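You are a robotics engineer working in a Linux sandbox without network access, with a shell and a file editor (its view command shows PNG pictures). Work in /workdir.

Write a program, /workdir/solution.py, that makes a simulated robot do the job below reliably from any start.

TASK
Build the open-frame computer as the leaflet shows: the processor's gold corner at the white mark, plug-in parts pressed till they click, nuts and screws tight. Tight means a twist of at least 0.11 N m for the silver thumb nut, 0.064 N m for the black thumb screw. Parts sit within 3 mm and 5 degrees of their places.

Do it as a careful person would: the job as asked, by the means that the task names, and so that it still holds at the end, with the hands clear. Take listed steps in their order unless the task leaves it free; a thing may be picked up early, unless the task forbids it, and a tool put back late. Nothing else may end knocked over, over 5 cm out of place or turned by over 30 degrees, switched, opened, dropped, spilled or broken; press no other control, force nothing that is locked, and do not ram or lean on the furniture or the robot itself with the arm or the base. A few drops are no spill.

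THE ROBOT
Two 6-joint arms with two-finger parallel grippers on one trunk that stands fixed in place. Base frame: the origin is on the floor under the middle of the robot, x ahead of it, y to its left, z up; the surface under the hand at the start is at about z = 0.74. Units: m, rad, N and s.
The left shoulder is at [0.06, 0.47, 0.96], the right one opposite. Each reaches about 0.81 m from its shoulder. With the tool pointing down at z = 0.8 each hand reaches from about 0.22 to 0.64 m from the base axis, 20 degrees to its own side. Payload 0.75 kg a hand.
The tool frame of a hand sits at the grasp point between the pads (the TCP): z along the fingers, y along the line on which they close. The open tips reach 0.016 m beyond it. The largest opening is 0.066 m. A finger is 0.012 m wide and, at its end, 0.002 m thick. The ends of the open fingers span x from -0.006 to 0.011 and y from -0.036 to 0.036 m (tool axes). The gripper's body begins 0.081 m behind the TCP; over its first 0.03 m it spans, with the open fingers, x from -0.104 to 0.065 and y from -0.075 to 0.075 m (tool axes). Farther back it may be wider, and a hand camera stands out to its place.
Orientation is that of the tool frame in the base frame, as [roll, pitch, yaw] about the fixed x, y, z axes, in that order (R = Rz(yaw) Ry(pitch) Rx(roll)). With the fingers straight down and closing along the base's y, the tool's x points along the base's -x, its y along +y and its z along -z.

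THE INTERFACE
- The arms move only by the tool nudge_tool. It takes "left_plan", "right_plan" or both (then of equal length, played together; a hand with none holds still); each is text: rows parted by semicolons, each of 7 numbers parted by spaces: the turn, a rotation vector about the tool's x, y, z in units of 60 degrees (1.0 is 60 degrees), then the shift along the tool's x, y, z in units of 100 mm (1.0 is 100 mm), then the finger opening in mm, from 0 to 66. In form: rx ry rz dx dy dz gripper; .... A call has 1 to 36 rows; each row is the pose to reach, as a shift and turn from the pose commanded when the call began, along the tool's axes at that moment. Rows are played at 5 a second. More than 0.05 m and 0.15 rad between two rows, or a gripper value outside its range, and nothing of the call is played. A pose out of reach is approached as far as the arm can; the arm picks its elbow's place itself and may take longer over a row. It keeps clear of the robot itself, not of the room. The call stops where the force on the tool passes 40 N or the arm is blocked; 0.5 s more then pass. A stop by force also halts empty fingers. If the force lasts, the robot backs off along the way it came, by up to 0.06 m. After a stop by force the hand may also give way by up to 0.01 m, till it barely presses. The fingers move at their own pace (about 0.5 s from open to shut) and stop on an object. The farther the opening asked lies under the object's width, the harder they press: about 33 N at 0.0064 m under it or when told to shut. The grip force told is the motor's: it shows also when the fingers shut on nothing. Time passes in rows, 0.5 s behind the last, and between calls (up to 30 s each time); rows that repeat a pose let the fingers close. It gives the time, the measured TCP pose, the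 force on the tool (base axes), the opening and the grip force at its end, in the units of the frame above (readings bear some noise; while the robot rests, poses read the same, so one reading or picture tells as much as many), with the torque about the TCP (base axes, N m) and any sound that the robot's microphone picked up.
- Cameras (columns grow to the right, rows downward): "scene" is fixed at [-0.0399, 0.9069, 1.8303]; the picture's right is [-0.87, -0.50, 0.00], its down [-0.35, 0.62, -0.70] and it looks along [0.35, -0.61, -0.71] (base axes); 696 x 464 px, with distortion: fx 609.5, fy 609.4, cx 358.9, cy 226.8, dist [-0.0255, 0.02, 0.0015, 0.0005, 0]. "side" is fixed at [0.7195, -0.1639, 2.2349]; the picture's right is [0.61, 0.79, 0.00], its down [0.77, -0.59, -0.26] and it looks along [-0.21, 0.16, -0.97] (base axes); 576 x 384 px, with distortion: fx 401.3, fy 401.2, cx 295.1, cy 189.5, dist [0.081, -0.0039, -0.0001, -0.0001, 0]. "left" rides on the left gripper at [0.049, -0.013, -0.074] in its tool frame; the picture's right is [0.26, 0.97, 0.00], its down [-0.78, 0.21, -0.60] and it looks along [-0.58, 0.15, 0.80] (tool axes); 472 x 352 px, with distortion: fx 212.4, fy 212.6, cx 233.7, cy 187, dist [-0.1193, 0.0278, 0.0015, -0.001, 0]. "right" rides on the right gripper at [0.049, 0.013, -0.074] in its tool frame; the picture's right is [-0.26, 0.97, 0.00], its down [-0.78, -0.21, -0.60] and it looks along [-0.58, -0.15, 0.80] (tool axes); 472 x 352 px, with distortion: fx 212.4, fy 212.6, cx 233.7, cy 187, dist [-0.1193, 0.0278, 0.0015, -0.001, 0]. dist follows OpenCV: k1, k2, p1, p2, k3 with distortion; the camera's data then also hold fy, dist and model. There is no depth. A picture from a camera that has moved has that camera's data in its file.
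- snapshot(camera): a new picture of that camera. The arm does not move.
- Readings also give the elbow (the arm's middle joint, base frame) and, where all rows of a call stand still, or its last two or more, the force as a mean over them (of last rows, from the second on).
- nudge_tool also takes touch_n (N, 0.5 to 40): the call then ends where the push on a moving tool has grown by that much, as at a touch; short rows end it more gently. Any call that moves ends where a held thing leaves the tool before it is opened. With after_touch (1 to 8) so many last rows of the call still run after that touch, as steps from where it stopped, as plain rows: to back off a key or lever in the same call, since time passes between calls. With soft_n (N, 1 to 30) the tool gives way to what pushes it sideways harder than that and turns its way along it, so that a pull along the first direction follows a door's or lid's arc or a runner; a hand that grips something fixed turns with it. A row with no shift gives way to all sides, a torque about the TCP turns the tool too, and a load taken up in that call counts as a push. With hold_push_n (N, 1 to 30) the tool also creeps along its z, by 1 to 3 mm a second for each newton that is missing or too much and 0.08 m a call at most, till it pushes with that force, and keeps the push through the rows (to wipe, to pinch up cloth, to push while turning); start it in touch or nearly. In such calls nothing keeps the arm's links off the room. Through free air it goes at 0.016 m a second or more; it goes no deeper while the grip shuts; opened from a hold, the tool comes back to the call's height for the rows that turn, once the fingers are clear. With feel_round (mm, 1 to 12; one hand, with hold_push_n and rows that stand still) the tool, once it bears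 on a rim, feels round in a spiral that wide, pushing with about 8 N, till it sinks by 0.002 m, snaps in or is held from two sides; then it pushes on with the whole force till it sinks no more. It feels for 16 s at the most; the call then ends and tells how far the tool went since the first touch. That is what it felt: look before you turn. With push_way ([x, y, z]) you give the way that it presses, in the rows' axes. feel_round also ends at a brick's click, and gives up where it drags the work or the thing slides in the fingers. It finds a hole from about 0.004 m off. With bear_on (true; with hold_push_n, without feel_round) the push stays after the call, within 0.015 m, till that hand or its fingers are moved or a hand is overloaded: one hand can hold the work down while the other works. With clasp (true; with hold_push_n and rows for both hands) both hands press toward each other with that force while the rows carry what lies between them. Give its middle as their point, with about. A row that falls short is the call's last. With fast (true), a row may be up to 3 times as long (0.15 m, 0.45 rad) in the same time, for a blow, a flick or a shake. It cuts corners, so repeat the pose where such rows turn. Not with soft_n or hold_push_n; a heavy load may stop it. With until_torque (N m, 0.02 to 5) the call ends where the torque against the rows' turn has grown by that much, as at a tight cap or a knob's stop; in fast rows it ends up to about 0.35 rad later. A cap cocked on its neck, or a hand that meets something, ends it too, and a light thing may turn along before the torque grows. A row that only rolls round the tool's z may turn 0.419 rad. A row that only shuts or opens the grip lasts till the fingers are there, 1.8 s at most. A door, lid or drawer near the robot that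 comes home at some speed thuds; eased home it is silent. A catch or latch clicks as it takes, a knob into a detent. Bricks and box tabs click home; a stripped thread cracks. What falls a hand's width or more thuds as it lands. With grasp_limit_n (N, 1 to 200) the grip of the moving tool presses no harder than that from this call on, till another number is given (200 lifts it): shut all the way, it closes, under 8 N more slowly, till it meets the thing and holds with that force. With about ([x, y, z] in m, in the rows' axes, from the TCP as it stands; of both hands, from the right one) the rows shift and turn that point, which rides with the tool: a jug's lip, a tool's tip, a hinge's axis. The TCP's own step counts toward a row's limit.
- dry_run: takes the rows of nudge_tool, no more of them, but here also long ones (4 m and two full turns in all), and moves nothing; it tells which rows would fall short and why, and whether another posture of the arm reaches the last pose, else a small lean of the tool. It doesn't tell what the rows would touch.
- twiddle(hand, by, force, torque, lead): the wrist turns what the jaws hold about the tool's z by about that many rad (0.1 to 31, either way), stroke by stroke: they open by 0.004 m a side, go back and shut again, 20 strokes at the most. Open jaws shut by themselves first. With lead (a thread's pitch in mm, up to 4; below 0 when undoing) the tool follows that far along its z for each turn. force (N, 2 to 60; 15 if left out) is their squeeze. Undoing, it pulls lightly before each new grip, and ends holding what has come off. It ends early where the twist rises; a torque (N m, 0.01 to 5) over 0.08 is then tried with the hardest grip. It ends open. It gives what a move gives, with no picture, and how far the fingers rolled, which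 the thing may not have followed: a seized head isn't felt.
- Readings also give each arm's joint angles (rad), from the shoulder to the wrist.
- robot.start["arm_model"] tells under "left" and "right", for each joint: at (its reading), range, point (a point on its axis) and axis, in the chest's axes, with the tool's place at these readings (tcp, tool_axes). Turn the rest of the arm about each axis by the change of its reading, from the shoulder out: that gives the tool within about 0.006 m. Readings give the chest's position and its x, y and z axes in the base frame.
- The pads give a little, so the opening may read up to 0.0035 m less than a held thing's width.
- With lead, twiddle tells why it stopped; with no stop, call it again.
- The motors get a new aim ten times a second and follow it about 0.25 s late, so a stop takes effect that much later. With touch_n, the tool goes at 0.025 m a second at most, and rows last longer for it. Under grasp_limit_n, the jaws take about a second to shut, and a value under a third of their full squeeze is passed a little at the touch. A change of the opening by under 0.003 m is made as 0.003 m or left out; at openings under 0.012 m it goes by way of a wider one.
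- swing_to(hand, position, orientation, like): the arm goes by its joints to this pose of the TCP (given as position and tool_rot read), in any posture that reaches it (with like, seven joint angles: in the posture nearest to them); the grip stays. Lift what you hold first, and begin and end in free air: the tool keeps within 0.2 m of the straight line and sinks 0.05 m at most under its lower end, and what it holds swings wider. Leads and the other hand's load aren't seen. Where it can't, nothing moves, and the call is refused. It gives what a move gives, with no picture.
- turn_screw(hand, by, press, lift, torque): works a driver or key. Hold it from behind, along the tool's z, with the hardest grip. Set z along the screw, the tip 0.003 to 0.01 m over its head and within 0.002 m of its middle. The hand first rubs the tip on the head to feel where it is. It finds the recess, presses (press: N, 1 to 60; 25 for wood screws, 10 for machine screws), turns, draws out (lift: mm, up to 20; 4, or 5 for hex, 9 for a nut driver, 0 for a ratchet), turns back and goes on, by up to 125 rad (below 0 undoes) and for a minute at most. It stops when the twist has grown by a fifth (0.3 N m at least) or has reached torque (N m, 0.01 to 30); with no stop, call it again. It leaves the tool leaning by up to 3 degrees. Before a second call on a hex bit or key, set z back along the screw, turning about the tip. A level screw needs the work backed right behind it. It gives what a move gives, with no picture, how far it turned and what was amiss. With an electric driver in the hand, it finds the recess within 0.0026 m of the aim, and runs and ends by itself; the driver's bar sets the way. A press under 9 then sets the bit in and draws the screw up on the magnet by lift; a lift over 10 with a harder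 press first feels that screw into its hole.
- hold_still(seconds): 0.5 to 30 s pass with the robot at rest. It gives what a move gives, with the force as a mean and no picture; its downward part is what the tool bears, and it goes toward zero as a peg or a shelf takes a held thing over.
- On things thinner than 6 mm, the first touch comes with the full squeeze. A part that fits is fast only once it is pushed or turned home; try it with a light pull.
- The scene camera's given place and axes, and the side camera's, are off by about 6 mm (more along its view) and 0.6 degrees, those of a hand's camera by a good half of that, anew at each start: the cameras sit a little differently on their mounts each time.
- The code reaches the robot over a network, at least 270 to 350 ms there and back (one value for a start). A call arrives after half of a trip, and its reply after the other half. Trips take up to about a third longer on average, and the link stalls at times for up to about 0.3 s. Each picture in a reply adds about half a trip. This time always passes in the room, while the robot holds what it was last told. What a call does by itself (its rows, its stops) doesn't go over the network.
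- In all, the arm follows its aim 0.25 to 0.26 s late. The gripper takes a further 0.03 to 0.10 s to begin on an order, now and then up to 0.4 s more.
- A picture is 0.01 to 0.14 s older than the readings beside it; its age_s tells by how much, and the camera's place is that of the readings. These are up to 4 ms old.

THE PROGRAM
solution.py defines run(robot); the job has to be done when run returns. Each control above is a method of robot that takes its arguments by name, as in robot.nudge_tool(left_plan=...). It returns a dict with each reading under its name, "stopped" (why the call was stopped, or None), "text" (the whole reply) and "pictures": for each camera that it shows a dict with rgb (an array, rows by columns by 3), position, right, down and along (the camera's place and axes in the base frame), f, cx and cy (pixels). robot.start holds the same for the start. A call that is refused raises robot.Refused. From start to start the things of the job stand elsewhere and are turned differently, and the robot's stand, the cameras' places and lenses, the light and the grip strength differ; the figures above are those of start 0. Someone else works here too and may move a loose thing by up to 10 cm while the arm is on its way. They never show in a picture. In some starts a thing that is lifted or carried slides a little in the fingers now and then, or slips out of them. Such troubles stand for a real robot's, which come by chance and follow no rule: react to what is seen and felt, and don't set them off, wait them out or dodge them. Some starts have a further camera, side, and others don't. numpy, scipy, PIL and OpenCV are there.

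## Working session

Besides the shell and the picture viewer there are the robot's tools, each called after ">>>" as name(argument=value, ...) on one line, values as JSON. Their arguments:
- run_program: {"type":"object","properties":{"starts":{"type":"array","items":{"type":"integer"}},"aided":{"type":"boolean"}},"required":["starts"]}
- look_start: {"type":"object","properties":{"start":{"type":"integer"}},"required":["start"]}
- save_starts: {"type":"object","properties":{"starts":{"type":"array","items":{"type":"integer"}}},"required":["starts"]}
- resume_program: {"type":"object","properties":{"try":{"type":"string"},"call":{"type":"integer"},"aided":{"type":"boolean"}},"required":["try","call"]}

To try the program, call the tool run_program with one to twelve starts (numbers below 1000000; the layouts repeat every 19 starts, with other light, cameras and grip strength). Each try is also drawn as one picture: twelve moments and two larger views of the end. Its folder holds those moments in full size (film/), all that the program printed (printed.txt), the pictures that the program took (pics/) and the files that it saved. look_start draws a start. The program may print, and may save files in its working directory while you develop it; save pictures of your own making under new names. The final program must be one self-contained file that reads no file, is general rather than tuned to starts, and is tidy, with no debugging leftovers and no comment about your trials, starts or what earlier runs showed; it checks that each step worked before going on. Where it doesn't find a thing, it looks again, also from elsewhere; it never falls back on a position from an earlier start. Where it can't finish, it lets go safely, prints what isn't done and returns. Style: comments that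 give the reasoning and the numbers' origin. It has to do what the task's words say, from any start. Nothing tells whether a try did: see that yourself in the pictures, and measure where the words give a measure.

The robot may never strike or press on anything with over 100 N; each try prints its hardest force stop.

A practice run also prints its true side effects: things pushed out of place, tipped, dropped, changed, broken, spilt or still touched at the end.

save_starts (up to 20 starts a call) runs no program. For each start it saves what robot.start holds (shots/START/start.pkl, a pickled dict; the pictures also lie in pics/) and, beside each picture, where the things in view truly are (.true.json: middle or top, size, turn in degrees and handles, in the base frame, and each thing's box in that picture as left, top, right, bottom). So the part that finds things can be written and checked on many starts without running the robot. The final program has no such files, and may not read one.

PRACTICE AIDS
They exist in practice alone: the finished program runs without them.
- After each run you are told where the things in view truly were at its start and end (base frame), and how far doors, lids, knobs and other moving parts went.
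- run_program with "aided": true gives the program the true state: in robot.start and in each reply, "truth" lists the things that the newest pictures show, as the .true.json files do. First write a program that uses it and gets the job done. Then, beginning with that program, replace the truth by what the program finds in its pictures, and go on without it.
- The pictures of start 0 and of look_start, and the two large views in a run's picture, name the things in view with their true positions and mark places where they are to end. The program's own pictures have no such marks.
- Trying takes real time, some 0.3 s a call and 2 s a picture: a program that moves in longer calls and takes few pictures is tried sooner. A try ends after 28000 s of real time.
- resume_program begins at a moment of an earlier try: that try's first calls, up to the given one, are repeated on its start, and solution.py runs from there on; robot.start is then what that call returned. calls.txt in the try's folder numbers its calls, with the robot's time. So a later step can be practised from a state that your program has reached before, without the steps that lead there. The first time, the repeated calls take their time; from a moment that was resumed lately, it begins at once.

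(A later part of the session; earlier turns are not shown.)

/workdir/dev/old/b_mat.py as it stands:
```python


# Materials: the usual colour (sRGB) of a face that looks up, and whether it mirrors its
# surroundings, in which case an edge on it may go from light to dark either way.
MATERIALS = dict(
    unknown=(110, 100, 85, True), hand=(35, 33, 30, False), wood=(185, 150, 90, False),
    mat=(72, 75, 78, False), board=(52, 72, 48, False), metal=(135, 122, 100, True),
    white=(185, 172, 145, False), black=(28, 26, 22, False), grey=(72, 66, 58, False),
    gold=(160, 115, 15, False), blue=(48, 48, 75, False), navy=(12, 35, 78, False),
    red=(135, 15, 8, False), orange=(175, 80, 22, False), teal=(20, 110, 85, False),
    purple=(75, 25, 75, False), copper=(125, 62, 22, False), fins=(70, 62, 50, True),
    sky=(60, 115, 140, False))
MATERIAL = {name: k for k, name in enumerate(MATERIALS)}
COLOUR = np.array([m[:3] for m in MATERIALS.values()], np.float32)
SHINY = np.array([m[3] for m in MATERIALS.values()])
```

```bash
cd /workdir; cat src/a_geom.py src/b_mat.py
```

```text
import collections
import contextlib
import functools
import itertools

import cv2
import numpy as np
from scipy.ndimage import gaussian_filter1d, map_coordinates
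from scipy.spatial import ConvexHull
from scipy.spatial.transform import Rotation

MM = 0.001
DEG = np.pi / 180
X, Y, Z = np.eye(3)
RANDOM = np.random.default_rng(0)
TABLE = 0.74


# ----------------------------------------------------------------------------------------------
# Poses: 4 x 4 matrices in metres. A small change of a pose is six numbers, a shift and a
# rotation vector, both in the parent's axes and about the pose's own origin.
# ----------------------------------------------------------------------------------------------

def norm(v):
    return float(np.linalg.norm(v))


def unit(v):
    return np.asarray(v, float) / norm(v)


def turn(w):
    return Rotation.from_rotvec(np.array(w, float)).as_matrix()


def turn_of(R):
    return Rotation.from_matrix(R).as_rotvec()


def spin(axis, angle):
    """Rotation matrices about a coordinate axis, for one angle or an array of them."""
    R = np.zeros(np.shape(angle) + (3, 3))
    i, j = (axis + 1) % 3, (axis + 2) % 3
    R[..., axis, axis] = 1
    R[..., i, i] = R[..., j, j] = np.cos(angle)
    R[..., j, i], R[..., i, j] = np.sin(angle), -np.sin(angle)
    return R


def rx(degrees):
    return spin(0, degrees * DEG)


def ry(degrees):
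    return spin(1, degrees * DEG)


def rz(degrees):
    return spin(2, degrees * DEG)


def pose(R=np.eye(3), p=(0, 0, 0)):
    T = np.zeros(np.broadcast_shapes(np.shape(R)[:-2], np.shape(p)[:-1]) + (4, 4))
    T[..., :3, :3], T[..., :3, 3], T[..., 3, 3] = R, p, 1
    return T


def at(x, y, z, R=np.eye(3)):
    """A pose whose place is given in millimetres."""
    return pose(R, np.array([x, y, z]) * MM)


def inv(T):
    back = T[..., :3, :3].swapaxes(-1, -2)
    return pose(back, -(back @ T[..., :3, 3:])[..., 0])


def apply(T, points):
    """One point or several, carried by one pose or by each of several."""
    turned = np.asarray(points) @ T[..., :3, :3].swapaxes(-1, -2)
    return turned + (T[..., :3, 3] if np.ndim(points) == 1 else T[..., None, :3, 3])


def moved(T, shift):
    return pose(T[..., :3, :3], T[..., :3, 3] + shift)


def turned(T, w, centre):
    """The pose after a turn about a point."""
    return pose(turn(w), centre) @ moved(T, -np.asarray(centre))


def changed(T, d):
    return pose(turn(d[..., 3:]) @ T[..., :3, :3], T[..., :3, 3] + d[..., :3])


def change(A, B):
    """The change that takes pose A to pose B."""
    return np.r_[B[:3, 3] - A[:3, 3], turn_of(B[:3, :3] @ A[:3, :3].T)]


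def lever(r):
    """Carries a small change to a point that lies r away on the same rigid body."""
    A = np.eye(6)
    A[:3, 3:] = [[0, r[2], -r[1]], [-r[2], 0, r[0]], [r[1], -r[0], 0]]
    return A


def both(R):
    return np.kron(np.eye(2), R)


def spread(shift, angle):
    """The covariance of a pose from standard deviations in mm and degrees (one or three each)."""
    return np.diag(np.r_[np.ones(3) * shift * MM, np.ones(3) * angle * DEG] ** 2)


def angle_between(a, b):
    return float(np.arccos(np.clip(unit(a) @ unit(b), -1, 1)))


def aligning(a, b):
    """The smallest rotation that takes direction a to direction b."""
    return Rotation.align_vectors([b], [a])[0].as_matrix()


# ----------------------------------------------------------------------------------------------
# Shapes: every thing is a list of convex solids, each the hull of its corners (mm) and a material.
# ----------------------------------------------------------------------------------------------

def box(material, x, y, z):
    """Each of x, y, z is a range, or a half width about zero."""
    spans = [(-s, s) if np.isscalar(s) else s for s in (x, y, z)]
    return [(np.array(list(itertools.product(*spans)), float), material)]


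def prism(material, outline, span, axis=2):
    """A convex outline in the other two axes, drawn out along one axis."""
    return [(np.array([np.insert(np.array(p, float), axis, h) for h in span for p in outline]), material)]


def rod(material, centre, radius, span, axis=2, end_radius=None, sides=16):
    """A cylinder, or with end_radius a cone."""
    a = (np.arange(sides) + 0.5) * 2 * np.pi / sides
    ring = np.c_[np.cos(a), np.sin(a)] / np.cos(np.pi / sides) ** 0.5
    radii = radius, radius if end_radius is None else end_radius
    return [(np.vstack([np.insert(ring * r + centre, axis, h, axis=1) for r, h in zip(radii, span)]), material)]


def placed(solids, *shifts):
    return [(points + shift, material) for shift in shifts for points, material in solids]


def mirrored(solids, *axes):
    for axis in axes:
        solids = solids + [(points * np.where(np.arange(3) == axis, -1, 1), m) for points, m in solids]
    return solids


def fence(material, x, y, wall, z):
    """Four walls round a pocket of these half widths."""
    return mirrored(box(material, (x, x + wall), y + wall, z), 0) + mirrored(box(material, x, (y, y + wall), z), 1)


def thinned(points, spacing):
    return points[np.unique(np.floor(points / spacing + 0.37).astype(int), axis=0, return_index=True)[1]]


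class Shape:
    """Solids prepared for ray casting, distance tests and edge tracking."""
    REACH, GRID = 30 * MM, 2.5 * MM  # of the table of distances

    def __init__(self, solids):
        self.solids, self.corners = solids, [points * MM for points, _ in solids]
        self.material = np.array([MATERIAL[m] for _, m in solids])
        self.points = np.vstack(self.corners)
        self.low = np.array([c.min(0) for c in self.corners])
        self.high = np.array([c.max(0) for c in self.corners])
        self.centre = (self.low.min(0) + self.high.max(0)) / 2
        self.radius = norm(self.high.max(0) - self.centre)
        planes, edges, skin, first = [], [], [], 0
        for k, corners in enumerate(self.corners):
            hull = ConvexHull(corners)
            eq = hull.equations
            planes.append(eq[np.unique(eq.round(5), axis=0, return_index=True)[1]])
            for i, j in zip(*np.nonzero(hull.neighbors > np.arange(len(eq))[:, None])):
                other = hull.neighbors[i, j]
                if eq[i, :3] @ eq[other, :3] < 0.9999:
                    edges.append((*(np.delete(hull.simplices[i], j) + first), k, *eq[i, :3], *eq[other, :3]))
            skin += [(*corners[s].ravel(), *e[:3], k) for s, e in zip(hull.simplices, eq)]
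            first += len(corners)
        most = max(len(p) for p in planes)
        self.planes = np.array([p[np.arange(most) % len(p)] for p in planes], np.float32)
        self.skin = np.array(skin)
        self.sample_edges(np.array(edges))

    def sample_edges(self, edges, step=1.5 * MM):
        """Points along the edges; the golden-ratio rank thins them evenly at any viewing distance."""
        ends = edges[:, :2].astype(int)
        along = self.points[ends[:, 1]] - self.points[ends[:, 0]]
        length = np.linalg.norm(along, axis=1)
        count = np.clip(np.round(length / step), 1, 200).astype(int)
        e = np.repeat(np.arange(len(edges)), count)
        share = np.concatenate([(np.arange(n) + 0.5) / n for n in count])
        point = self.points[ends[e, 0]] + along[e] * share[:, None]
        bare = self.distance(point, MM) > -0.05 * MM
        e = e[bare]
        self.edge_ends, self.edge_share, self.edge_point = ends[e], share[bare], point[bare]
        self.edge_step = (along / count[:, None])[e]
        self.edge_faces = edges[e, 3:].reshape(-1, 2, 3)
        self.edge_solid = edges[e, 2].astype(int)
        self.edge_rank = np.arange(len(e)) * 0.618034 % 1

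    def surface(self, count):
        """Random points of the outer surface: places, normals, materials and the area each stands for."""
        corners = self.skin[:, :9].reshape(-1, 3, 3)
        area = np.linalg.norm(np.cross(corners[:, 1] - corners[:, 0], corners[:, 2] - corners[:, 0]), axis=1) / 2
        k = np.searchsorted(np.cumsum(area), (np.arange(count) + 0.5) / count * area.sum())
        point = np.einsum('nk,nkd->nd', np.random.default_rng(1).dirichlet(np.ones(3), count), corners[k])
        normal = self.skin[k, 9:12]
        bare = self.distance(point + normal * 0.1 * MM, MM) > 0
        return point[bare], normal[bare], self.material[self.skin[k[bare], 12].astype(int)], area.sum() / count

    def distance(self, points, reach):
        """How far each point is outside the shape (negative inside), up to reach."""
        result = np.full(len(points), reach)
        close = np.nonzero(((points > self.low.min(0) - reach) & (points < self.high.max(0) + reach)).all(1))[0]
        if len(close):
            p = points[close].astype(np.float32)
            near = np.ones((len(p), len(self.low)), bool)
            for a in range(3):
                near &= (p[:, a, None] > self.low[:, a] - reach) & (p[:, a, None] < self.high[:, a] + reach)
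            i, k = np.nonzero(near)
            planes = self.planes[k]
            np.minimum.at(result, close[i], (np.einsum('nfd,nd->nf', planes[..., :3], p[i]) + planes[..., 3]).max(1))
        return result

    def field(self):
        """The same distances on a grid, for testing many poses at once."""
        low, high = self.low.min(0) - self.REACH, self.high.max(0) + self.REACH
        grid = max(self.GRID, self.radius / 100)
        axes = [np.arange(a, b + grid, grid, dtype=np.float32) for a, b in zip(low, high)]
        field = np.full([len(a) for a in axes], self.REACH, np.float32)
        for planes, a, b in zip(self.planes, self.low - self.REACH, self.high + self.REACH):
            window = tuple(slice(*np.searchsorted(axes[k], [a[k], b[k]])) for k in range(3))
            x, y, z = np.ix_(*(axis[w] for axis, w in zip(axes, window)))
            outside = functools.reduce(np.maximum, (p[0] * x + p[1] * y + p[3] + p[2] * z
                                                    for p in np.unique(planes, axis=0)))
            np.minimum(field[window], outside, out=field[window])
        return field, low, grid

    def gap(self, points):
        field, low, grid = self.field
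        cells = (points.reshape(-1, 3) - low) / grid
        return map_coordinates(field, cells.T, order=1, cval=self.REACH).reshape(points.shape[:-1])

    def outline(self):
        return self.points[ConvexHull(self.points).vertices]

    def samples(self):
        """Surface points as from surface, then 60 directions and which points each of them sees."""
        points, normals, materials, area = self.surface(150 if self.radius < 0.03 else 420)
        k = np.arange(60) + 0.5
        ways = spin(2, k * 2.39996) @ spin(1, np.arccos(1 - k / 30)) @ Z
        visible = np.ones((len(ways), len(points)), bool)
        for row, eye in zip(visible, self.centre + ways * 5 * self.radius):
            hit, depth, *_ = self.cast(eye, points + normals * 0.3 * MM - eye)
            row[hit[depth < 1]] = False
        return points, normals, materials, area, ways, visible

    def cloud(self, spacing):
        """Points on the corners, edges and faces, about that far apart."""
        return thinned(np.vstack([self.points, self.edge_point, self.surface(4000)[0]]), spacing)

    def cast(self, eye, rays):
        """First hits of rays from one point: which rays hit, how far along, the solid and the normal."""
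        rays = rays.astype(np.float32)
        with np.errstate(divide='ignore', invalid='ignore'):
            enter, leave = np.float32(0), np.float32(np.inf)
            for a in range(3):
                t0, t1 = ((end[:, a] - eye[a]).astype(np.float32) / rays[:, a, None] for end in (self.low, self.high))
                enter, leave = np.maximum(enter, np.minimum(t0, t1)), np.minimum(leave, np.maximum(t0, t1))
            i, k = np.nonzero(enter <= leave)
            slope = np.einsum('nfd,nd->nf', self.planes[k, :, :3], rays[i])
            t = -(self.planes[..., :3] @ eye + self.planes[..., 3]).astype(np.float32)[k] / slope
        entries = np.where(slope < 0, t, -np.inf)
        enter, leave = entries.max(1), np.where(slope >= 0, t, np.inf).min(1)
        hits = np.nonzero((enter <= leave) & (enter > 0))[0]
        hits = hits[np.lexsort((enter[hits], i[hits]))]
        hits = hits[np.unique(i[hits], return_index=True)[1]]
        return i[hits], enter[hits], k[hits], self.planes[k[hits], entries[hits].argmax(1), :3]
# Materials, as measured in the hands' pictures on faces that look up: log brightness, redness and
# yellowness (see opponent), how much the first and the other two vary, and whether the material
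# mirrors its surroundings, in which case an edge on it may go from light to dark either way.
MATERIALS = dict(
    unknown=(4.4, 0.12, 0.35, 0.6, 0.3, 1), hand=(3.4, 0.12, 0.33, 0.35, 0.09, 0), wood=(4.85, 0.23, 0.68, 0.25, 0.07, 0),
    mat=(4.35, -0.06, -0.01, 0.28, 0.06, 0), board=(4.05, -0.28, 0.19, 0.28, 0.11, 0), metal=(4.65, 0.08, 0.27, 0.4, 0.11, 1),
    white=(4.88, 0.06, 0.22, 0.33, 0.07, 0), black=(3.55, 0.08, 0.2, 0.35, 0.09, 0), grey=(4.0, 0.05, 0.17, 0.35, 0.08, 0),
    gold=(4.3, 0.35, 1.35, 0.4, 0.22, 0), blue=(4.03, -0.09, -0.35, 0.25, 0.1, 0), navy=(3.85, -0.58, -0.82, 0.3, 0.25, 0),
    red=(3.72, 1.5, 1.05, 0.3, 0.28, 0), orange=(4.5, 0.79, 1.22, 0.25, 0.2, 0), teal=(4.45, -0.7, -0.13, 0.3, 0.22, 0),
    purple=(4.05, 0.48, -0.29, 0.25, 0.18, 0), copper=(4.2, 0.7, 1.35, 0.35, 0.22, 0), fins=(4.25, 0.1, 0.27, 0.45, 0.13, 1),
    sky=(4.3, -0.25, -0.1, 0.36, 0.22, 0))
MATERIAL = {name: k for k, name in enumerate(MATERIALS)}
COLOUR, SCATTER, SHINY = np.split(np.array(list(MATERIALS.values()), np.float32), [3, 5], axis=1)
SHINY = SHINY[:, 0] > 0
```

```bash
cd /workdir; cat src/c_parts.py
```

```text
# ----------------------------------------------------------------------------------------------
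# The things. Sizes (mm) are measured from close pictures. Each is drawn as it stands in the
# finished computer: x away from the robot, the cards' rail toward -y, the origin at its foot.
# ----------------------------------------------------------------------------------------------

def slot(length, inner, outer, top):
    """A white slot along y."""
    return fence('white', inner, length - 2, outer - inner, (18.7, top)) + box('grey', inner, length - 2, (18.7, 20.7))


def crosswise(solids):
    return [(points[:, [1, 0, 2]], material) for points, material in solids]


def bracket(y):
    """A card's metal end plate, and the tab on it whose screw hole lies at y."""
    return placed(box('metal', (-1.8, 18.2), (-9.5, 12.5), (104.5, 106)) + box('metal', (-1.8, 18.2), (12.5, 13.5), (8.4, 106))
                  + rod('black', (8.1, 0), 2.8, (104.4, 106.1), sides=12), (0, y, 0))


def fan_housing(sides=24):
    """A square with a round hole, cut into convex pieces."""
    a = np.arange(sides + 1) * 2 * np.pi / sides
    way = np.c_[np.cos(a), np.sin(a)]
    inner, outer = way * 43.1 + (0, 46), way / np.abs(way).max(1, keepdims=True) * 46 + (0, 46)
    return sum((prism('white', [*inner[k:k + 2], *outer[k:k + 2]], (-12.5, 12.5), axis=0) for k in range(sides)), [])


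def cradle(thickness):
    """Two posts that hold a card upright."""
    return box('mat', (-7.2, -4.5), 6, (6, 43)) + box('mat', (thickness + 1, thickness + 4), 6, (6, 43))


# The frame's origin lies on the table under the middle of the processor's socket.
FRAME = Shape(
    box('metal', (-78.9, 183), (-139.8, 184.4), (0, 8.8)) + box('board', (-69.2, 173), (-101.4, 141.5), (10.4, 18.7))
    + box('grey', 23.5, 23.5, (18.7, 21.2)) + box('gold', 17.8, 17.8, (21.2, 21.4))
    + mirrored(box('white', (20.7, 23.6), (11.7, 23.6), (21.2, 24)) + box('white', (11.7, 20.7), (20.7, 23.6), (21.2, 24)), 0, 1)
    + mirrored(rod('metal', (0, 44), 5.4, (18.7, 23.6)) + rod('metal', (0, 44), 1.9, (23, 36.7), sides=12), 1)
    + prism('white', [(-39, 39), (-21.1, 39), (-39, 21.1)], (18.7, 18.9))
    + placed(rod('white', (-43.9, 30), 2.8, (18.7, 23.8), sides=12) + box('grey', (-62.7, -52.7), (25, 35.1), (18.7, 23.8)),
             *[(0, -13 * k, 0) for k in range(7)])
    + placed(box('blue', 11.1, 39.6, (18.7, 21.3))
             + mirrored(box('black', 14.4, (41.2, 43.3), (18.7, 24.7))
                        + mirrored(box('black', (11.5, 14.4), (30, 41.2), (18.7, 24.7)), 0), 1), (53, 0, 0))
    + placed(slot(48, 2.8, 4.3, 25.8), (90, -8, 0)) + placed(slot(16.1, 2.8, 4.3, 25.8), (153, -39.8, 0))
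    + placed(crosswise(slot(69.3, 2, 4.5, 24.7)) + mirrored(box('white', (67.2, 69.8), 1.2, (18.7, 33.9)), 0),
             (5, 92.2, 0), (5, 118.2, 0))
    + box('metal', (114.6, 155.1), (85.2, 125.2), (18.7, 23.3)) + box('metal', (-62, 44.9), (-102.7, -81.6), (18.7, 45.6))
    + placed(fence('black', 36.3, 4.7, 3.6, (9, 29.4)), (115, 166.1, 0))
    + box('metal', (67, 183), (-128.5, -106.7), (111.3, 123))
    + placed(box('metal', 5.7, 6.5, (9, 111.3)), (74, -117.6, 0), (176.8, -117.6, 0))
    + placed(rod('black', (0, -116.6), 2, (123, 123.1), sides=12), (98, 0, 0), (160.5, 0, 0))
    + placed(rod('white', (0, 0), 3.4, (18.7, 19.2), sides=12), *itertools.product((-62.8, 69.8, 166.7), (-69.8, 135.1), [0])))

LEFT_TRAY = Shape(
    box('mat', 150, 115, (0, 6)) + placed(box('mat', 12, 12, (6, 14)), (-115, 55, 0))
    + placed(fence('mat', 13.8, 47.6, 2.2, (6, 17.2)), (10, 50, 0)) + placed(fence('mat', 17.8, 18.5, 2, (6, 13)), (114.5, 50, 0))
    + placed(fence('mat', 36.5, 4.8, 2, (6, 26.4)), (100, -75, 0))
    + placed(mirrored(box('mat', 14.5, (41.5, 43.5), (6, 9)) + mirrored(box('mat', (12.5, 14.5), (31, 41.5), (6, 9)), 0), 1), (-55, 55, 0))
    + placed(fence('mat', 68.8, 1.8, 1.8, (6, 15.2)), (-50, -40, 0), (-50, -88, 0)))

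RIGHT_TRAY = Shape(
    box('mat', 150, 115, (0, 6)) + placed(box('mat', 11.8, 34.8, (6, 17)), (-115.8, -55, 0))
    + placed(rod('mat', (0, 0), 1.6, (6, 13.5), sides=8), (-120, 85, 0), (-120, 35, 0))
    + placed(box('mat', 16, 30, (6, 14)), (-50, 45, 0))
    + placed(cradle(12.6), (20.1, -59.8, 0), (20.1, 25.5, 0)) + placed(cradle(33.9), (90.6, -56.9, 0), (90.6, 82.8, 0)))

PROCESSOR = Shape(
    box('board', 20, 20, (0, 2.5)) + prism('metal', [(16.7, 16.7), (16.7, -16.7), (-16.7, -16.7), (-16.7, 10), (-10, 16.7)], (2, 5))
    + prism('gold', [(-19.6, 19.6), (-19.6, 9.6), (-9.6, 19.6)], (1, 2.6)))

SOCKET_FRAME = Shape(mirrored(box('red', (18.5, 27), 55, (0, 6)), 0)
                     + mirrored(box('red', 18.5, (18.5, 55), (0, 6)) + rod('black', (0, 44), 2.6, (5, 6.1), sides=12), 1))

NUT = Shape(rod('metal', (0, 0), 8.7, (3.2, 14)) + rod('metal', (0, 0), 5.8, (0, 3.2), end_radius=8.7)
            + rod('black', (0, 0), 2.1, (-0.1, 14.1), sides=12))

SHIELD = Shape(box('gold', 11, 40, (0, 5.5)) + placed(box('gold', 1, 40, (5.5, 13)), *[(5 * k, 0, 0) for k in range(-2, 3)]))

MEMORY = Shape(box('board', 66.6, 0.8, (0, 35.3)) + box('navy', 62.1, 3.5, (9.4, 39.3)) + box('white', 51, 3.4, (39.3, 39.5)))

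COOLER = Shape(
    box('fins', 22, 46, (34, 119)) + box('grey', 22, 46, (119, 120.5)) + box('copper', 17, 17, (0, 12))
    + placed(mirrored(rod('copper', (0, 26), 3, (120.5, 122), sides=12) + rod('copper', (0, 26), 2.8, (22.6, 34), sides=8)
                      + prism('copper', [(14, 12), (15.2, 10.5), (28.8, 22.6), (23.2, 24.6)], (-2.8, 2.8), axis=0), 1),
             (-11, 0, 0), (0, 0, 0), (11, 0, 0))
    + mirrored(box('black', (-51, -12), (46.5, 49.5), (28, 63)) + box('black', (-51, -22), (36, 46.5), (28, 31))
               + box('black', (-51, -49), (39, 46.5), (31, 63)), 1))

FAN = Shape(fan_housing() + rod('white', (0, 46), 16.9, (-11.3, 12.5), axis=0) + rod('sky', (0, 46), 42, (-6.2, 2.5), axis=0))

SOUND_CARD = Shape(bracket(-76.8) + box('teal', (-2.8, -0.8), (-57.4, 47.9), (16.7, 79)) + box('gold', 0.85, 12.5, (0, 8.6))
                   + box('black', 0.8, (-63.3, 49.6), (8.6, 80.5)) + box('teal', (0.8, 12.4), (-60.6, 49.6), (13, 80.5)))

GRAPHICS_CARD = Shape(
    bracket(-108.6) + box('orange', (-3, -0.8), (-89.4, 74.6), (16.8, 104.8)) + box('black', 0.8, (-95.1, 75.5), (8.6, 106))
    + box('orange', (0.8, 33.6), (-92.2, 75.5), (12.8, 105.5)) + box('gold', 0.85, 45, (0, 8.6))
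    + rod('black', (0, 59.3), 39.9, (30, 33.7), axis=0, sides=24) + rod('orange', (0, 59.3), 15.3, (30, 33.9), axis=0))

SCREW = Shape(rod('black', (0, 0), 7, (13, 23)) + rod('black', (0, 0), 4, (10, 13), sides=12)
              + rod('metal', (0, 0), 2, (0, 10), sides=12))

DISK = Shape(box('purple', 35, 3.5, (0, 100)) + box('white', 27.6, 3.6, (37.2, 88.5)))

# Two bystanders that are tall enough to be in the way: an A3 sheet that leans back by 30 degrees, and a cloth.
LEAFLET = Shape(prism('white', [(0, 0), (148, 257), (152, 255), (150, 0)], (-212, 212), axis=1))
CLOTH = Shape(rod('teal', (0, 0), 105, (0, 45)) + rod('teal', (0, 0), 105, (45, 90), end_radius=60))

# In the base frame: the table, and the plate that the arms stand on with their two pedestals.
TABLE_TOP = Shape(box('wood', (200, 1050), 800, (700, 740)))
STAND = Shape(box('hand', (-50, 188), 640, (740, 832))
              + mirrored(rod('hand', (60, 470), 110, (832, 850)) + rod('hand', (60, 470), 65, (850, 990)), 1))

# The hand in its tool frame; the finger is drawn shut, on the +y side.
FINGER = ([(np.array([(-1.1, 0, 16), (9.3, 0, 16), (-1.1, 0.2, 16), (9.3, 0.2, 16), (-22.9, 6, -45), (26.5, 6, -45),
                      (20.6, 28.7, -45), (-19, 28.7, -45)]), 'hand')]
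          + rod('hand', (16.7, -51.4), 11.5, (6.1, 24.7), axis=1) + box('hand', (-23, 22), (6.5, 25), (-81, -45)))
PAD = box('hand', (-6, 10), (0, 3), (8, 16))
BODY = Shape(box('hand', (-20, 25), 76, (-104, -80)) + box('hand', (25, 68), 30, (-100, -70))
             + box('hand', (-32, 17), 22, (-130, -82)) + box('hand', (-110, -32), 27, (-138, -95))
             + rod('hand', (0, 0), 33, (-230, -130), sides=8))


@functools.lru_cache(maxsize=8)
def fingers(opening_mm):
    return Shape(mirrored(placed(FINGER, (0, opening_mm / 2, 0)), 1))


def pinch(point, across, width, way=-Z, swing=45, beyond=6, price=0.0):
    """Grips on a point (mm) that close along across, and come along way or up to swing degrees off it.

    Each is the hand's pose in the part's frame, the width held and a price. The tips reach beyond mm past the point.
    """
    grips = []
    for angle, side in itertools.product(np.arange(-swing, swing + 1, 7.5), (1, -1)):
        y, z = side * unit(across), turn(unit(across) * angle * DEG) @ unit(way)
        hand = pose(np.c_[np.cross(y, z), y, z], np.array(point) * MM) @ at(-2, 0, beyond - 16)
        grips.append((hand, width * MM, price + (angle / 40) ** 2))
    return grips


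def all_round(grips):
    return [(pose(rz(yaw)) @ hand, width, price) for yaw in range(0, 180, 15) for hand, width, price in grips]


class Part:
    """A kind of thing. rests are its own directions that may point up when it lies loose, likes the turns that leave it as it was."""

    def __init__(self, shape, mass=0.0, rests=(Z,), centre=None, grips=(), likes=(), round=False):
        self.shape, self.mass, self.loose, self.rests, self.round = shape, mass, mass > 0, np.array(rests), round
        self.centre = shape.centre if centre is None else np.array(centre) * MM
        self.likes = np.array([np.eye(4), *(turned(np.eye(4), w, shape.centre) for w in likes)])
        self.grips, self.widths, self.prices = (np.array([grip[k] for grip in grips]) for k in range(3))

    def cloud(self):
        return self.shape.cloud(max(3 * MM, self.shape.radius / 11))


HALF_TURN = [Z * np.pi]
PARTS = {
    'frame': Part(FRAME), 'left tray': Part(LEFT_TRAY), 'right tray': Part(RIGHT_TRAY),
    'leaflet': Part(LEAFLET), 'cloth': Part(CLOTH, round=True),
    'processor': Part(PROCESSOR, 0.03, grips=pinch((0, 0, 2.5), X, 40, beyond=2.5) + pinch((0, 0, 2.5), Y, 40, beyond=2.5)),
    'socket frame': Part(SOCKET_FRAME, 0.03, grips=pinch((0, 0, 3), X, 54, beyond=4), likes=HALF_TURN),
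    'nut': Part(NUT, 0.02, (Z, X, -Z), grips=all_round(pinch((0, 0, 9), X, 17.4, swing=60, beyond=4)), round=True),
    'heat shield': Part(SHIELD, 0.03, grips=pinch((0, 0, 8), X, 22, beyond=4), likes=HALF_TURN),
    'memory': Part(MEMORY, 0.04, grips=pinch((0, 0, 28), Y, 7, beyond=10), likes=HALF_TURN),
    'cooler': Part(COOLER, 0.3, (unit([0.89, 0, -0.45]), Z, Y, -Y, -X, -Z, unit([0.64, 0, 0.77])), (0, 0, 65),
                   pinch((0, 0, 100), X, 44, beyond=12)),
    'fan': Part(FAN, 0.08, (Z, X, -X), grips=pinch((0, 0, 88), X, 25, beyond=4), likes=[X * np.pi / 2 * k for k in (1, 2, 3)]),
    'sound card': Part(SOUND_CARD, 0.1, (Z, X, -X), grips=pinch((4.8, -5, 64), X, 15.2, beyond=12)),
    'graphics card': Part(GRAPHICS_CARD, 0.3, (X, -X, Z, -Y, unit([1, 0, 1]), unit([-1, 0, 1]), unit([-1, 0, 2])), (15, -10, 58),
                          pinch((15.3, -8, 85), X, 36.6, beyond=12)),
    'screw': Part(SCREW, 0.01, (X, Z, -Z), grips=all_round(pinch((0, 0, 18), X, 14, swing=60, beyond=4)), round=True),
    'disk': Part(DISK, 0.06, (Z, Y, -Y), grips=pinch((0, 0, 82), Y, 7, beyond=12), likes=HALF_TURN)}
```

```bash
cd /workdir; cat src/d_vision.py src/e_filter.py
```

```text
# ----------------------------------------------------------------------------------------------
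# Pictures, and fitting a shape's edges to them.
# ----------------------------------------------------------------------------------------------

def opponent(rgb):
    """Log brightness and two log colour ratios: a change of light only shifts the first."""
    r, g, b = np.moveaxis(np.log(np.asarray(rgb, np.float32) + 12), -1, 0)
    return np.stack([(r + g + b) / 3, 1.2 * (r - g), 0.6 * (r + g) - 1.2 * b], -1)


def camera_pose(picture):
    axes = np.c_[picture['right'], picture['down'], picture['along']]
    return pose(Rotation.from_matrix(axes).as_matrix(), picture['position'])


class View:
    """A picture without its lens distortion. T is the camera's pose, scene the (shape, pose) pairs in it."""

    def __init__(self, picture):
        height, width = picture['rgb'].shape[:2]
        self.f = picture['f']
        # Barrel distortion squeezes the rim, so the straightened picture needs a border.
        border = 48 if picture['dist'][0] < -0.05 else 0
        self.size = np.array([width, height]) + 2 * border
        self.middle = np.array([picture['cx'], picture['cy']]) + border
        raw = np.array([[self.f, 0, picture['cx']], [0, picture['fy'], picture['cy']], [0, 0, 1]])
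        flat = np.array([[self.f, 0, self.middle[0]], [0, self.f, self.middle[1]], [0, 0, 1]])
        u, v = cv2.initUndistortRectifyMap(raw, np.array(picture['dist'], float), None, flat,
                                           tuple(map(int, self.size)), cv2.CV_32FC1)
        self.rgb = cv2.remap(picture['rgb'], u, v, cv2.INTER_CUBIC, borderMode=cv2.BORDER_REPLICATE)
        self.valid = (u > 2) & (v > 2) & (u < width - 3) & (v < height - 3)
        self.image = opponent(self.rgb)
        self.T, self.scene = camera_pose(picture), {}

    def project(self, points):
        """Pixels and depths of points given in the base frame."""
        p = (points - self.T[:3, 3]) @ self.T[:3, :3]
        return p[..., :2] / np.maximum(p[..., 2:], 1e-3) * self.f + self.middle, p[..., 2]

    def rays(self, pixels):
        """Directions in the base frame, one unit of depth long."""
        flat = (pixels - self.middle) / self.f
        return np.concatenate([flat, np.ones_like(flat[..., :1])], -1) @ self.T[:3, :3].T

    def lookup(self, plane, pixels):
        u, v = (np.clip(np.rint(pixels[..., a]), 0, self.size[a] - 1).astype(int) for a in (0, 1))
        return plane[v, u]

    def inside(self, pixels):
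        return self.lookup(self.valid, pixels) & (pixels >= 0).all(-1) & (pixels < self.size).all(-1)

    def cast(self, pixels, scene):
        """What the scene shows at these pixels: depth, index of the thing (-1: none), material, normal."""
        rays = self.rays(pixels.reshape(-1, 2))
        lengths = np.linalg.norm(rays, axis=1)
        depth, thing = np.full(len(rays), np.inf), np.full(len(rays), -1)
        material, normal = np.zeros(len(rays), int), np.zeros((len(rays), 3))
        for n, (shape, T) in enumerate(scene.values()):
            to_centre = apply(T, shape.centre) - self.T[:3, 3]
            gap = to_centre @ to_centre - shape.radius ** 2
            near = np.nonzero(rays @ to_centre >= (lengths * np.sqrt(gap) if gap > 0 else -np.inf))[0]
            for part in np.array_split(near, 1 + len(near) // 20000) if len(near) else ():
                i, t, solid, face = shape.cast(apply(inv(T), self.T[:3, 3]), rays[part] @ T[:3, :3])
                front = t < depth[part[i]]
                i = part[i[front]]
                depth[i], thing[i], material[i] = t[front], n, shape.material[solid[front]]
                normal[i] = face[front] @ T[:3, :3].T
        size = pixels.shape[:-1]
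        return depth.reshape(size), thing.reshape(size), material.reshape(size), normal.reshape(*size, 3)


def shaded(material, normal):
    """Expected colours: the light comes from above, so upright faces are about a third darker."""
    return COLOUR[material] - (0.35 * (1 - np.maximum(normal[..., 2:], -0.5)) * X).astype(np.float32)


class Edges:
    """The visible edge points of one thing, each with how well the picture fits at offsets across it."""
    HALF, RANGE = 6, 16  # samples on each side: of the expected profile, of the search

    def __init__(self, view, name, T, step, most=700):
        shape = view.scene[name][0]
        scene = {**view.scene, name: (shape, T)}
        self.step = step
        facing = np.einsum('nkd,nd->nk', shape.edge_faces, apply(inv(T), view.T[:3, 3]) - shape.edge_point) > 0
        sharp = (shape.edge_faces[:, 0] * shape.edge_faces[:, 1]).sum(1) < 0.85
        k = np.nonzero(np.where(sharp, facing.any(1), facing[:, 0] != facing[:, 1]))[0]
        points = apply(T, shape.edge_point[k])
        pixels, depth = view.project(points)
        along = view.project(points + shape.edge_step[k] @ T[:3, :3].T)[0] - pixels
        length = np.linalg.norm(along, axis=1) * (view.inside(pixels) & (depth > 0.02))
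        pitch = max(3, 2 * step, length.sum() / (2.5 * most))
        keep = np.nonzero(shape.edge_rank[k] < length / pitch)[0]
        seen = view.cast(pixels[keep], scene)[0] > depth[keep] - 0.7 * MM
        keep = keep[seen]
        along = along[keep] / length[keep, None]
        across = along[:, ::-1] * [1, -1]

        offsets = (np.arange(2 * self.HALF) - self.HALF + 0.5) * step
        far, thing, material, normal = view.cast(pixels[keep, None] + offsets[:, None] * across[:, None], scene)
        own = thing == list(scene).index(name)
        a, b = self.HALF - 1, self.HALF
        same = material[:, a] == material[:, b]
        real = (own[:, a] | own[:, b]) & ~(same & ((normal[:, a] * normal[:, b]).sum(1) > 0.9))
        # Where a hand passes in front, its rough outline could be taken for the thing's.
        real &= ~(~own & (material == MATERIAL['hand']) & (far < depth[keep, None] + 3 * MM)).any(1)
        keep, along, across = keep[real], along[real], across[real]
        self.index, self.pixels, self.across = k[keep], pixels[keep], across
        self.count = len(keep)
        if self.count == 0:
            return
        # An edge counts by the contrast that it should have; a faint one may show either way round.
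        expected = shaded(material[real], normal[real])
        contrast = np.linalg.norm(expected[:, b] - expected[:, a], axis=1)
        self.unsure = (same | SHINY[material[:, a]] | SHINY[material[:, b]])[real]
        self.unsure |= np.abs(expected[:, b, 0] - expected[:, a, 0]) < 0.3
        self.weight = np.clip(contrast / 0.7, 0.2, 1) * np.where(same[real], 0.5, 1)
        self.match(view, along, expected)

        # Pixels across the edge for each metre that the point moves, then for each change of the pose.
        flat = (self.pixels - view.middle) / view.f
        self.pull = np.c_[across, -(across * flat).sum(1)] @ view.T[:3, :3].T * (view.f / depth[keep, None])
        self.J = np.c_[self.pull, np.cross(points[keep] - T[:3, 3], self.pull)]

    def match(self, view, along, expected):
        """Correlates the expected change of colour across each edge with the picture's, at every offset."""
        step, reach = self.step, self.HALF + self.RANGE
        offsets = (np.arange(2 * reach) - reach + 0.5) * step
        line = self.pixels[:, None] + offsets[:, None] * self.across[:, None]
        image = cv2.GaussianBlur(view.image, (0, 0), max(0.5, 0.8 * step))
        profile = sum(cv2.remap(image, (line + along[:, None] * s * max(1, step)).astype(np.float32), None,
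                                cv2.INTER_LINEAR, borderMode=cv2.BORDER_REPLICATE) for s in (-1, 0, 1)) / 3
        slope = np.lib.stride_tricks.sliding_window_view(np.diff(profile, axis=1), 2 * self.HALF - 1, axis=1)
        taps = np.arange(2 * self.HALF - 1) - self.HALF + 1
        window, blur = np.exp(-taps ** 2 / 32), max(1, 0.95 / step)
        # The cameras blur hue about twice as much as brightness.
        wanted = np.stack([gaussian_filter1d(np.diff(expected[..., c], axis=1), max(blur, width / step), axis=1, mode='constant')
                           for c, width in enumerate((0, 1.5, 1.5))], -1)
        bump = np.exp(-taps ** 2 / (2 * blur ** 2))
        # A contrast of about 0.12 in log units is where an edge begins to stand out of the grain.
        energy = np.sqrt(np.einsum('nsct,t->ns', slope ** 2, window) + 0.12 ** 2 / (3.5 * blur))

        def matched(channels):
            pattern = wanted[..., channels]
            return (np.einsum('nsct,ntc->ns', slope[:, :, channels], pattern * window[:, None])
                    / np.sqrt(np.einsum('ntc,t->n', pattern ** 2, window) + 0.03 ** 2)[:, None])
        # Where it is unsure which side is brighter, any step of brightness will do if the hue does not speak against it.
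        hue = matched(slice(1, 3))
        loose = (slope[:, :, 0] @ (bump * window)) ** 2 / (bump ** 2 @ window) + hue * np.abs(hue)
        fit = np.maximum(matched(slice(0, 3)), np.sqrt(np.maximum(loose, 0)) * self.unsure[:, None])
        self.fit = np.clip(fit / energy, 0, 1) ** 3

        # The nearest peak of the fit for each offset, to a fraction of a sample.
        f, grid = self.fit, np.arange(2 * self.RANGE + 1)
        left, mid, right = f[:, :-2], f[:, 1:-1], f[:, 2:]
        top = (mid >= left) & (mid > right) & (mid > 0.1)
        self.peak_at = (grid[1:-1] - self.RANGE + 0.5 * (right - left) / (2 * mid - left - right + 1e-6)) * step
        self.peak = mid * top

    def score(self, changes):
        """The summed fit after each of many changes of the pose."""
        k = np.rint(changes @ self.J.T / self.step).astype(int) + self.RANGE
        inside = (k >= 0) & (k <= 2 * self.RANGE)
        return np.where(inside, self.fit[np.arange(self.count), np.clip(k, 0, 2 * self.RANGE)], 0.1) @ self.weight

    def targets(self, offsets, width):
        """For points at these offsets: the offset of the edge that each belongs to, and how sure that is."""
        vote = self.peak * np.exp(-0.5 * np.minimum(((self.peak_at - offsets[:, None]) / width) ** 2, 60))
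        best = (np.arange(self.count), vote.argmax(1))
        return self.peak_at[best], vote[best] * self.weight


class Fit:
    """The pose of one thing in one view, from a guess T with covariance cov."""
    # Neighbouring edge points err alike, so each counts as if it were good to only this many pixels.
    PIXEL = 1.6

    def __init__(self, view, name, T, cov):
        self.T, self.info, self.quality, self.weight = T, np.zeros((6, 6)), 0.0, 0.0
        prior = np.linalg.inv(cov)
        edges = Edges(view, name, T, 1.0, 300)
        if edges.count < 8:
            return
        doubt = np.sqrt(np.einsum('ni,ij,nj->n', edges.J, cov, edges.J).mean())
        steps = [s for s, least in ((3.0, 14), (2.0, 6), (1.0, 1.5)) if doubt > least] + [0.7, 0.5]
        for step in steps:
            edges = Edges(view, name, self.T, step, 400 if step >= 1 else 700)
            if edges.count < 8:
                self.T, self.info = T, np.zeros((6, 6))
                return
            so_far = change(T, self.T)
            starts = self.scatter(edges, prior, so_far) if step >= 1 else [np.zeros(6)]
            results = [self.polish(edges, prior, so_far, d) for d in starts]
            _, d, self.info, sure = max(results, key=lambda r: r[0])
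            self.T = changed(self.T, d)
        self.weight = edges.weight.sum()
        self.quality = sure.sum() / self.weight

    @staticmethod
    def scatter(edges, prior, so_far):
        """Random changes within the prior and the edges' search range; the best are starts for polishing."""
        cov = np.linalg.inv(prior + edges.J.T @ edges.J / edges.count / (0.3 * edges.RANGE * edges.step) ** 2)
        root = np.linalg.cholesky(cov)
        best = np.zeros((1, 6))
        for size in (1.2, 0.5, 0.25):
            tries = np.vstack([best, best[RANDOM.integers(len(best), size=700)]
                               + RANDOM.normal(size=(700, 6)) @ root.T * size])
            merit = edges.score(tries) - np.einsum('ni,ij,nj->n', tries + so_far, prior, tries + so_far)
            best = tries[np.argsort(-merit)[:12]]
        return [np.zeros(6), *best[:9:3]]

    def polish(self, edges, prior, so_far, d):
        for width in np.array([2.5, 2, 1.6, 1.4, 1.2, 1.2]) * max(edges.step, 0.7):
            target, sure = edges.targets(edges.J @ d, width)
            weighted = edges.J.T * sure / (self.PIXEL * max(edges.step, 1)) ** 2
            info = weighted @ edges.J
            d = np.linalg.solve(info + prior, weighted @ target - prior @ so_far)
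        return sure.sum() - (d + so_far) @ prior @ (d + so_far), d, info, sure


# ----------------------------------------------------------------------------------------------
# Finding a thing whose pose is not known: by how well its colours explain the pictures.
# ----------------------------------------------------------------------------------------------

class Evidence:
    """For each pixel: how much better (log odds) a material explains it than the known scene does."""
    CELL = 3  # the known scene is drawn this much coarser than the picture

    def __init__(self, view):
        self.view, self.T, self.gains = view, view.T, {}
        self.image = cv2.GaussianBlur(view.image, (0, 0), 0.6)
        # The picture's own spread of colours stands for whatever else may be in it.
        bins = np.clip((self.image - [2.4, -2.4, -2.4]) / [0.2, 0.12, 0.12], 0, 39).astype(int) @ [1600, 40, 1]
        counts = np.bincount(bins[view.valid], minlength=64000).reshape(40, 40, 40) / view.valid.sum()
        for axis in range(3):
            counts = gaussian_filter1d(counts, 1.5, axis)
        self.anything = np.log(counts.ravel() / (0.2 * 0.12 ** 2) + 0.01).astype(np.float32)[bins]

        cells = np.stack(np.meshgrid(*(np.arange(self.CELL // 2, n, self.CELL) for n in view.size)), -1).astype(float)
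        depth, thing, material, _ = view.cast(cells, view.scene)
        self.depth = self.enlarged(cv2.erode(np.minimum(depth, 9).astype(np.float32), np.ones((2, 2))))
        self.depth[~view.valid] = 0
        self.known = self.anything - 2.5 * self.enlarged((thing >= 0).astype(np.float32))
        for m in np.unique(material[thing >= 0]):
            near = self.enlarged(cv2.dilate((material == m).astype(np.uint8), np.ones((3, 3)))) > 0
            self.known[near] = np.maximum(self.known[near], self.likeness(m, self.image[near]))

    def enlarged(self, cells):
        return cv2.resize(cells, tuple(map(int, self.view.size)), interpolation=cv2.INTER_NEAREST)

    @staticmethod
    def likeness(material, colours):
        """Log density of colours on a material. Shade makes it darker, and the darker, the greyer it reads."""
        mean, (bright, hue) = COLOUR[material], SCATTER[material]
        light = colours[..., 0] - mean[0]
        vivid = np.maximum(1 - 12 * np.exp(-colours[..., :1]), 0.2) / (1 - 12 * np.exp(-mean[0]))
        off = (light / np.where(light < 0, 2 * bright, bright)) ** 2
        off += (((colours[..., 1:] - mean[1:] * vivid) / [hue, 1.4 * hue]) ** 2).sum(-1)
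        return -3.5 * np.log1p(off / 5) - np.log(33 * bright * hue ** 2)

    def gain(self, material):
        if material not in self.gains:
            # Metal may mirror what lies round it, so it is never ruled out for looking like its background.
            gain = np.maximum(self.likeness(material, self.image), self.anything - 3.5) - self.known
            self.gains[material] = np.clip(gain, -0.7 if SHINY[material] else -3, 3).astype(np.float32)
        return self.gains[material]

    def at(self, points, materials):
        """The gains at points (..., n, 3) of these materials, the points' depths, and which of them are in sight."""
        p = ((points - self.T[:3, 3]) @ self.T[:3, :3]).astype(np.float32)
        depth = np.maximum(p[..., 2], 0.02)
        u, v = (np.clip(p[..., a] / depth * self.view.f + self.view.middle[a] + 0.5, 0, self.view.size[a] - 1).astype(int)
                for a in (0, 1))
        gains = np.empty_like(depth)
        for m in np.unique(materials):
            gains[..., materials == m] = self.gain(m)[v[..., materials == m], u[..., materials == m]]
        return gains, depth, depth < self.depth[v, u] + 0.012

    def score(self, shape, poses):
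        """For each pose: the summed gain over the pixels that the shape covers, and their number."""
        points, normals, materials, area, ways, visible = shape.samples
        eye = apply(inv(poses), self.T[:3, 3])
        gains, depth, seen = self.at(apply(poses, points), materials)
        facing = np.maximum(eye @ normals.T - (points * normals).sum(1), 0)
        pixels = facing * area * self.view.f ** 2 / depth ** 3 * seen * visible[((eye - shape.centre) @ ways.T).argmax(1)]
        return (gains * pixels).sum(1), pixels.sum(1)


def resting(shape, R, xy, lift):
    """Poses with these turns, the shape's middle over xy and its lowest point this high above the table."""
    middle = R @ shape.centre
    return pose(R, np.c_[xy - middle[:, :2], TABLE + lift - (R[:, 2] @ shape.outline.T).min(1)])


def apart(part, poses, T):
    """How far (in its radii) a part in each of these poses is from pose T, given its symmetry."""
    shape = part.shape
    marks = shape.centre + shape.radius * (np.array([Z, -Z]) if part.round else np.vstack([np.eye(3), -np.eye(3)]))
    gaps = apply(poses, marks)[..., None, :, :] - apply(T @ part.likes, marks)
    return np.linalg.norm(gaps, axis=-1).max(-1).min(-1) / shape.radius


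def distinct(part, poses, count):
    """The first few poses that differ clearly from those before them."""
    kept, free = [], np.ones(len(poses), bool)
    while free.any() and len(kept) < count:
        kept.append(free.argmax())
        free &= apart(part, poses, poses[kept[-1]]) > 0.45
    return kept


def seeds(shape, evidence, region, count):
    """Places in region ((x, y) to (x, y)) where a shape's colours gather, seen at about the height of its middle."""
    step = max(2 * MM, shape.radius / 12)
    grid = np.stack(np.meshgrid(*(np.arange(a, b, step) for a, b in zip(*region))), -1)
    points = np.insert(grid, 2, TABLE + 4 * MM + (shape.high.max(0) - shape.low.min(0)).min() / 2, axis=2)[..., None, :]
    materials = np.unique(shape.samples[2])
    heat, sights = 0, 1
    for e in evidence:
        gains, _, seen = e.at(np.repeat(points, len(materials), 2), materials)
        heat, sights = heat + gains.max(2) * seen[..., 0], sights + seen[..., 0]
    # A patch that is much larger than the thing, like the floor beyond the table, is no sign of it.
    heat, size = heat / sights, shape.radius / step
    heat = cv2.GaussianBlur(heat, (0, 0), 0.3 * size) - 0.7 * np.maximum(cv2.GaussianBlur(heat, (0, 0), 1.2 * size), 0)
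    peaks = heat >= cv2.dilate(heat, np.ones((int(size) | 1,) * 2))
    return grid[peaks][np.argsort(-heat[peaks])[:count]]


def search(part, evidence, seed, count, yaws):
    """The likeliest poses of a part near a seed, with their scores."""
    shape = part.shape

    def merit(poses):
        # Near views count by the area seen, not by their many pixels.
        return sum(e.score(shape, poses)[0] * (norm(poses[0, :3, 3] - e.T[:3, 3]) / e.view.f) ** 2
                   for e in evidence) / (np.pi * shape.radius ** 2)

    turns = np.array([rz(yaw) @ aligning(up, Z) for up in part.rests
                      for yaw in (yaws[:1] if part.round and abs(up[2]) > 0.99 else yaws)])
    R = np.tile(turns, (1 + 500 // len(turns), 1, 1))
    xy = seed + RANDOM.normal(size=(len(R), 2)) * 0.2 * shape.radius
    lift = RANDOM.uniform(0, 6 * MM, len(R)) * part.loose
    # Each of the best climbs by ever smaller random steps, while the field narrows.
    for size, climbers in ((1, 4), (0.8, 3), (0.6, 2), (0.45, 2), (0.3, 1), (0.2, 1), (0.12, 1), (0, 1)):
        poses = resting(shape, R, xy, lift)
        scores = merit(poses)
        order = np.argsort(-scores)
        order = order[distinct(part, poses[order], climbers * count)]
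        k = np.repeat(order, 90 // (climbers + 2))
        noise = RANDOM.normal(size=(len(k), 6)) * size * (np.diff(k, prepend=-1) == 0)[:, None]
        R = turn(noise[:, :3] * [0.1 * part.loose, 0.1 * part.loose, 0.15]) @ R[k]
        xy = xy[k] + noise[:, 3:5] * 0.15 * shape.radius
        lift = np.clip(lift[k] + noise[:, 5] * 0.1 * shape.radius * part.loose, 0, max(8 * MM, 0.1 * shape.radius))
    return [(scores[k], poses[k]) for k in order]


# ----------------------------------------------------------------------------------------------
# One Kalman filter holds all that is uncertain: the arms' errors, the cameras' mounts and the
# things' poses. Errors that a part and its place share then cancel when the two are compared.
# ----------------------------------------------------------------------------------------------

REST = spread(0.8, 0.25)  # the part of a hand's error that its joints' steady offsets leave over
FIT = spread(0.15, 0.15)  # what the shapes' own errors add to every fit


class Estimate:
    """A pose or six plain numbers, with its rows in the filter."""

    def __init__(self, value, first, size):
        self.value, self.rows = value, slice(first, first + 6)
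        self.J = np.eye(size)[self.rows]


class Filter:
    SIZE = 6 * 26

    def __init__(self):
        self.estimates, self.P = [], np.zeros((self.SIZE, self.SIZE))

    def new(self, value, cov):
        estimate = Estimate(value, 6 * len(self.estimates), self.SIZE)
        self.estimates.append(estimate)
        self.loosen(estimate, cov)
        return estimate

    def loosen(self, estimate, cov):
        self.P[estimate.rows, estimate.rows] += cov

    def redefine(self, estimate, value, J, cov):
        """Gives an estimate a new value, whose error is J times the old errors plus fresh noise."""
        rows = J @ self.P
        own = rows @ J.T + cov
        self.P[estimate.rows], self.P[:, estimate.rows] = rows, rows.T
        self.P[estimate.rows, estimate.rows] = own
        estimate.value = value

    def saved(self):
        return self.P.copy(), [e.value for e in self.estimates]

    def restore(self, saved):
        self.P = saved[0].copy()
        for e, value in zip(self.estimates, saved[1]):
            e.value = value

    def doubt(self, J):
        return J @ self.P @ J.T

    def update(self, J, cov, d, info):
        """Something that depends on the errors by J, and had covariance cov, was corrected by d with this information."""
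        gain = self.P @ J.T @ np.linalg.inv(cov)
        self.P -= gain @ (cov - np.linalg.inv(np.linalg.inv(cov) + info)) @ gain.T
        self.P = (self.P + self.P.T) / 2
        step = gain @ d
        for e in self.estimates:
            e.value = e.value + step[e.rows] if e.value.ndim == 1 else changed(e.value, step[e.rows])
```

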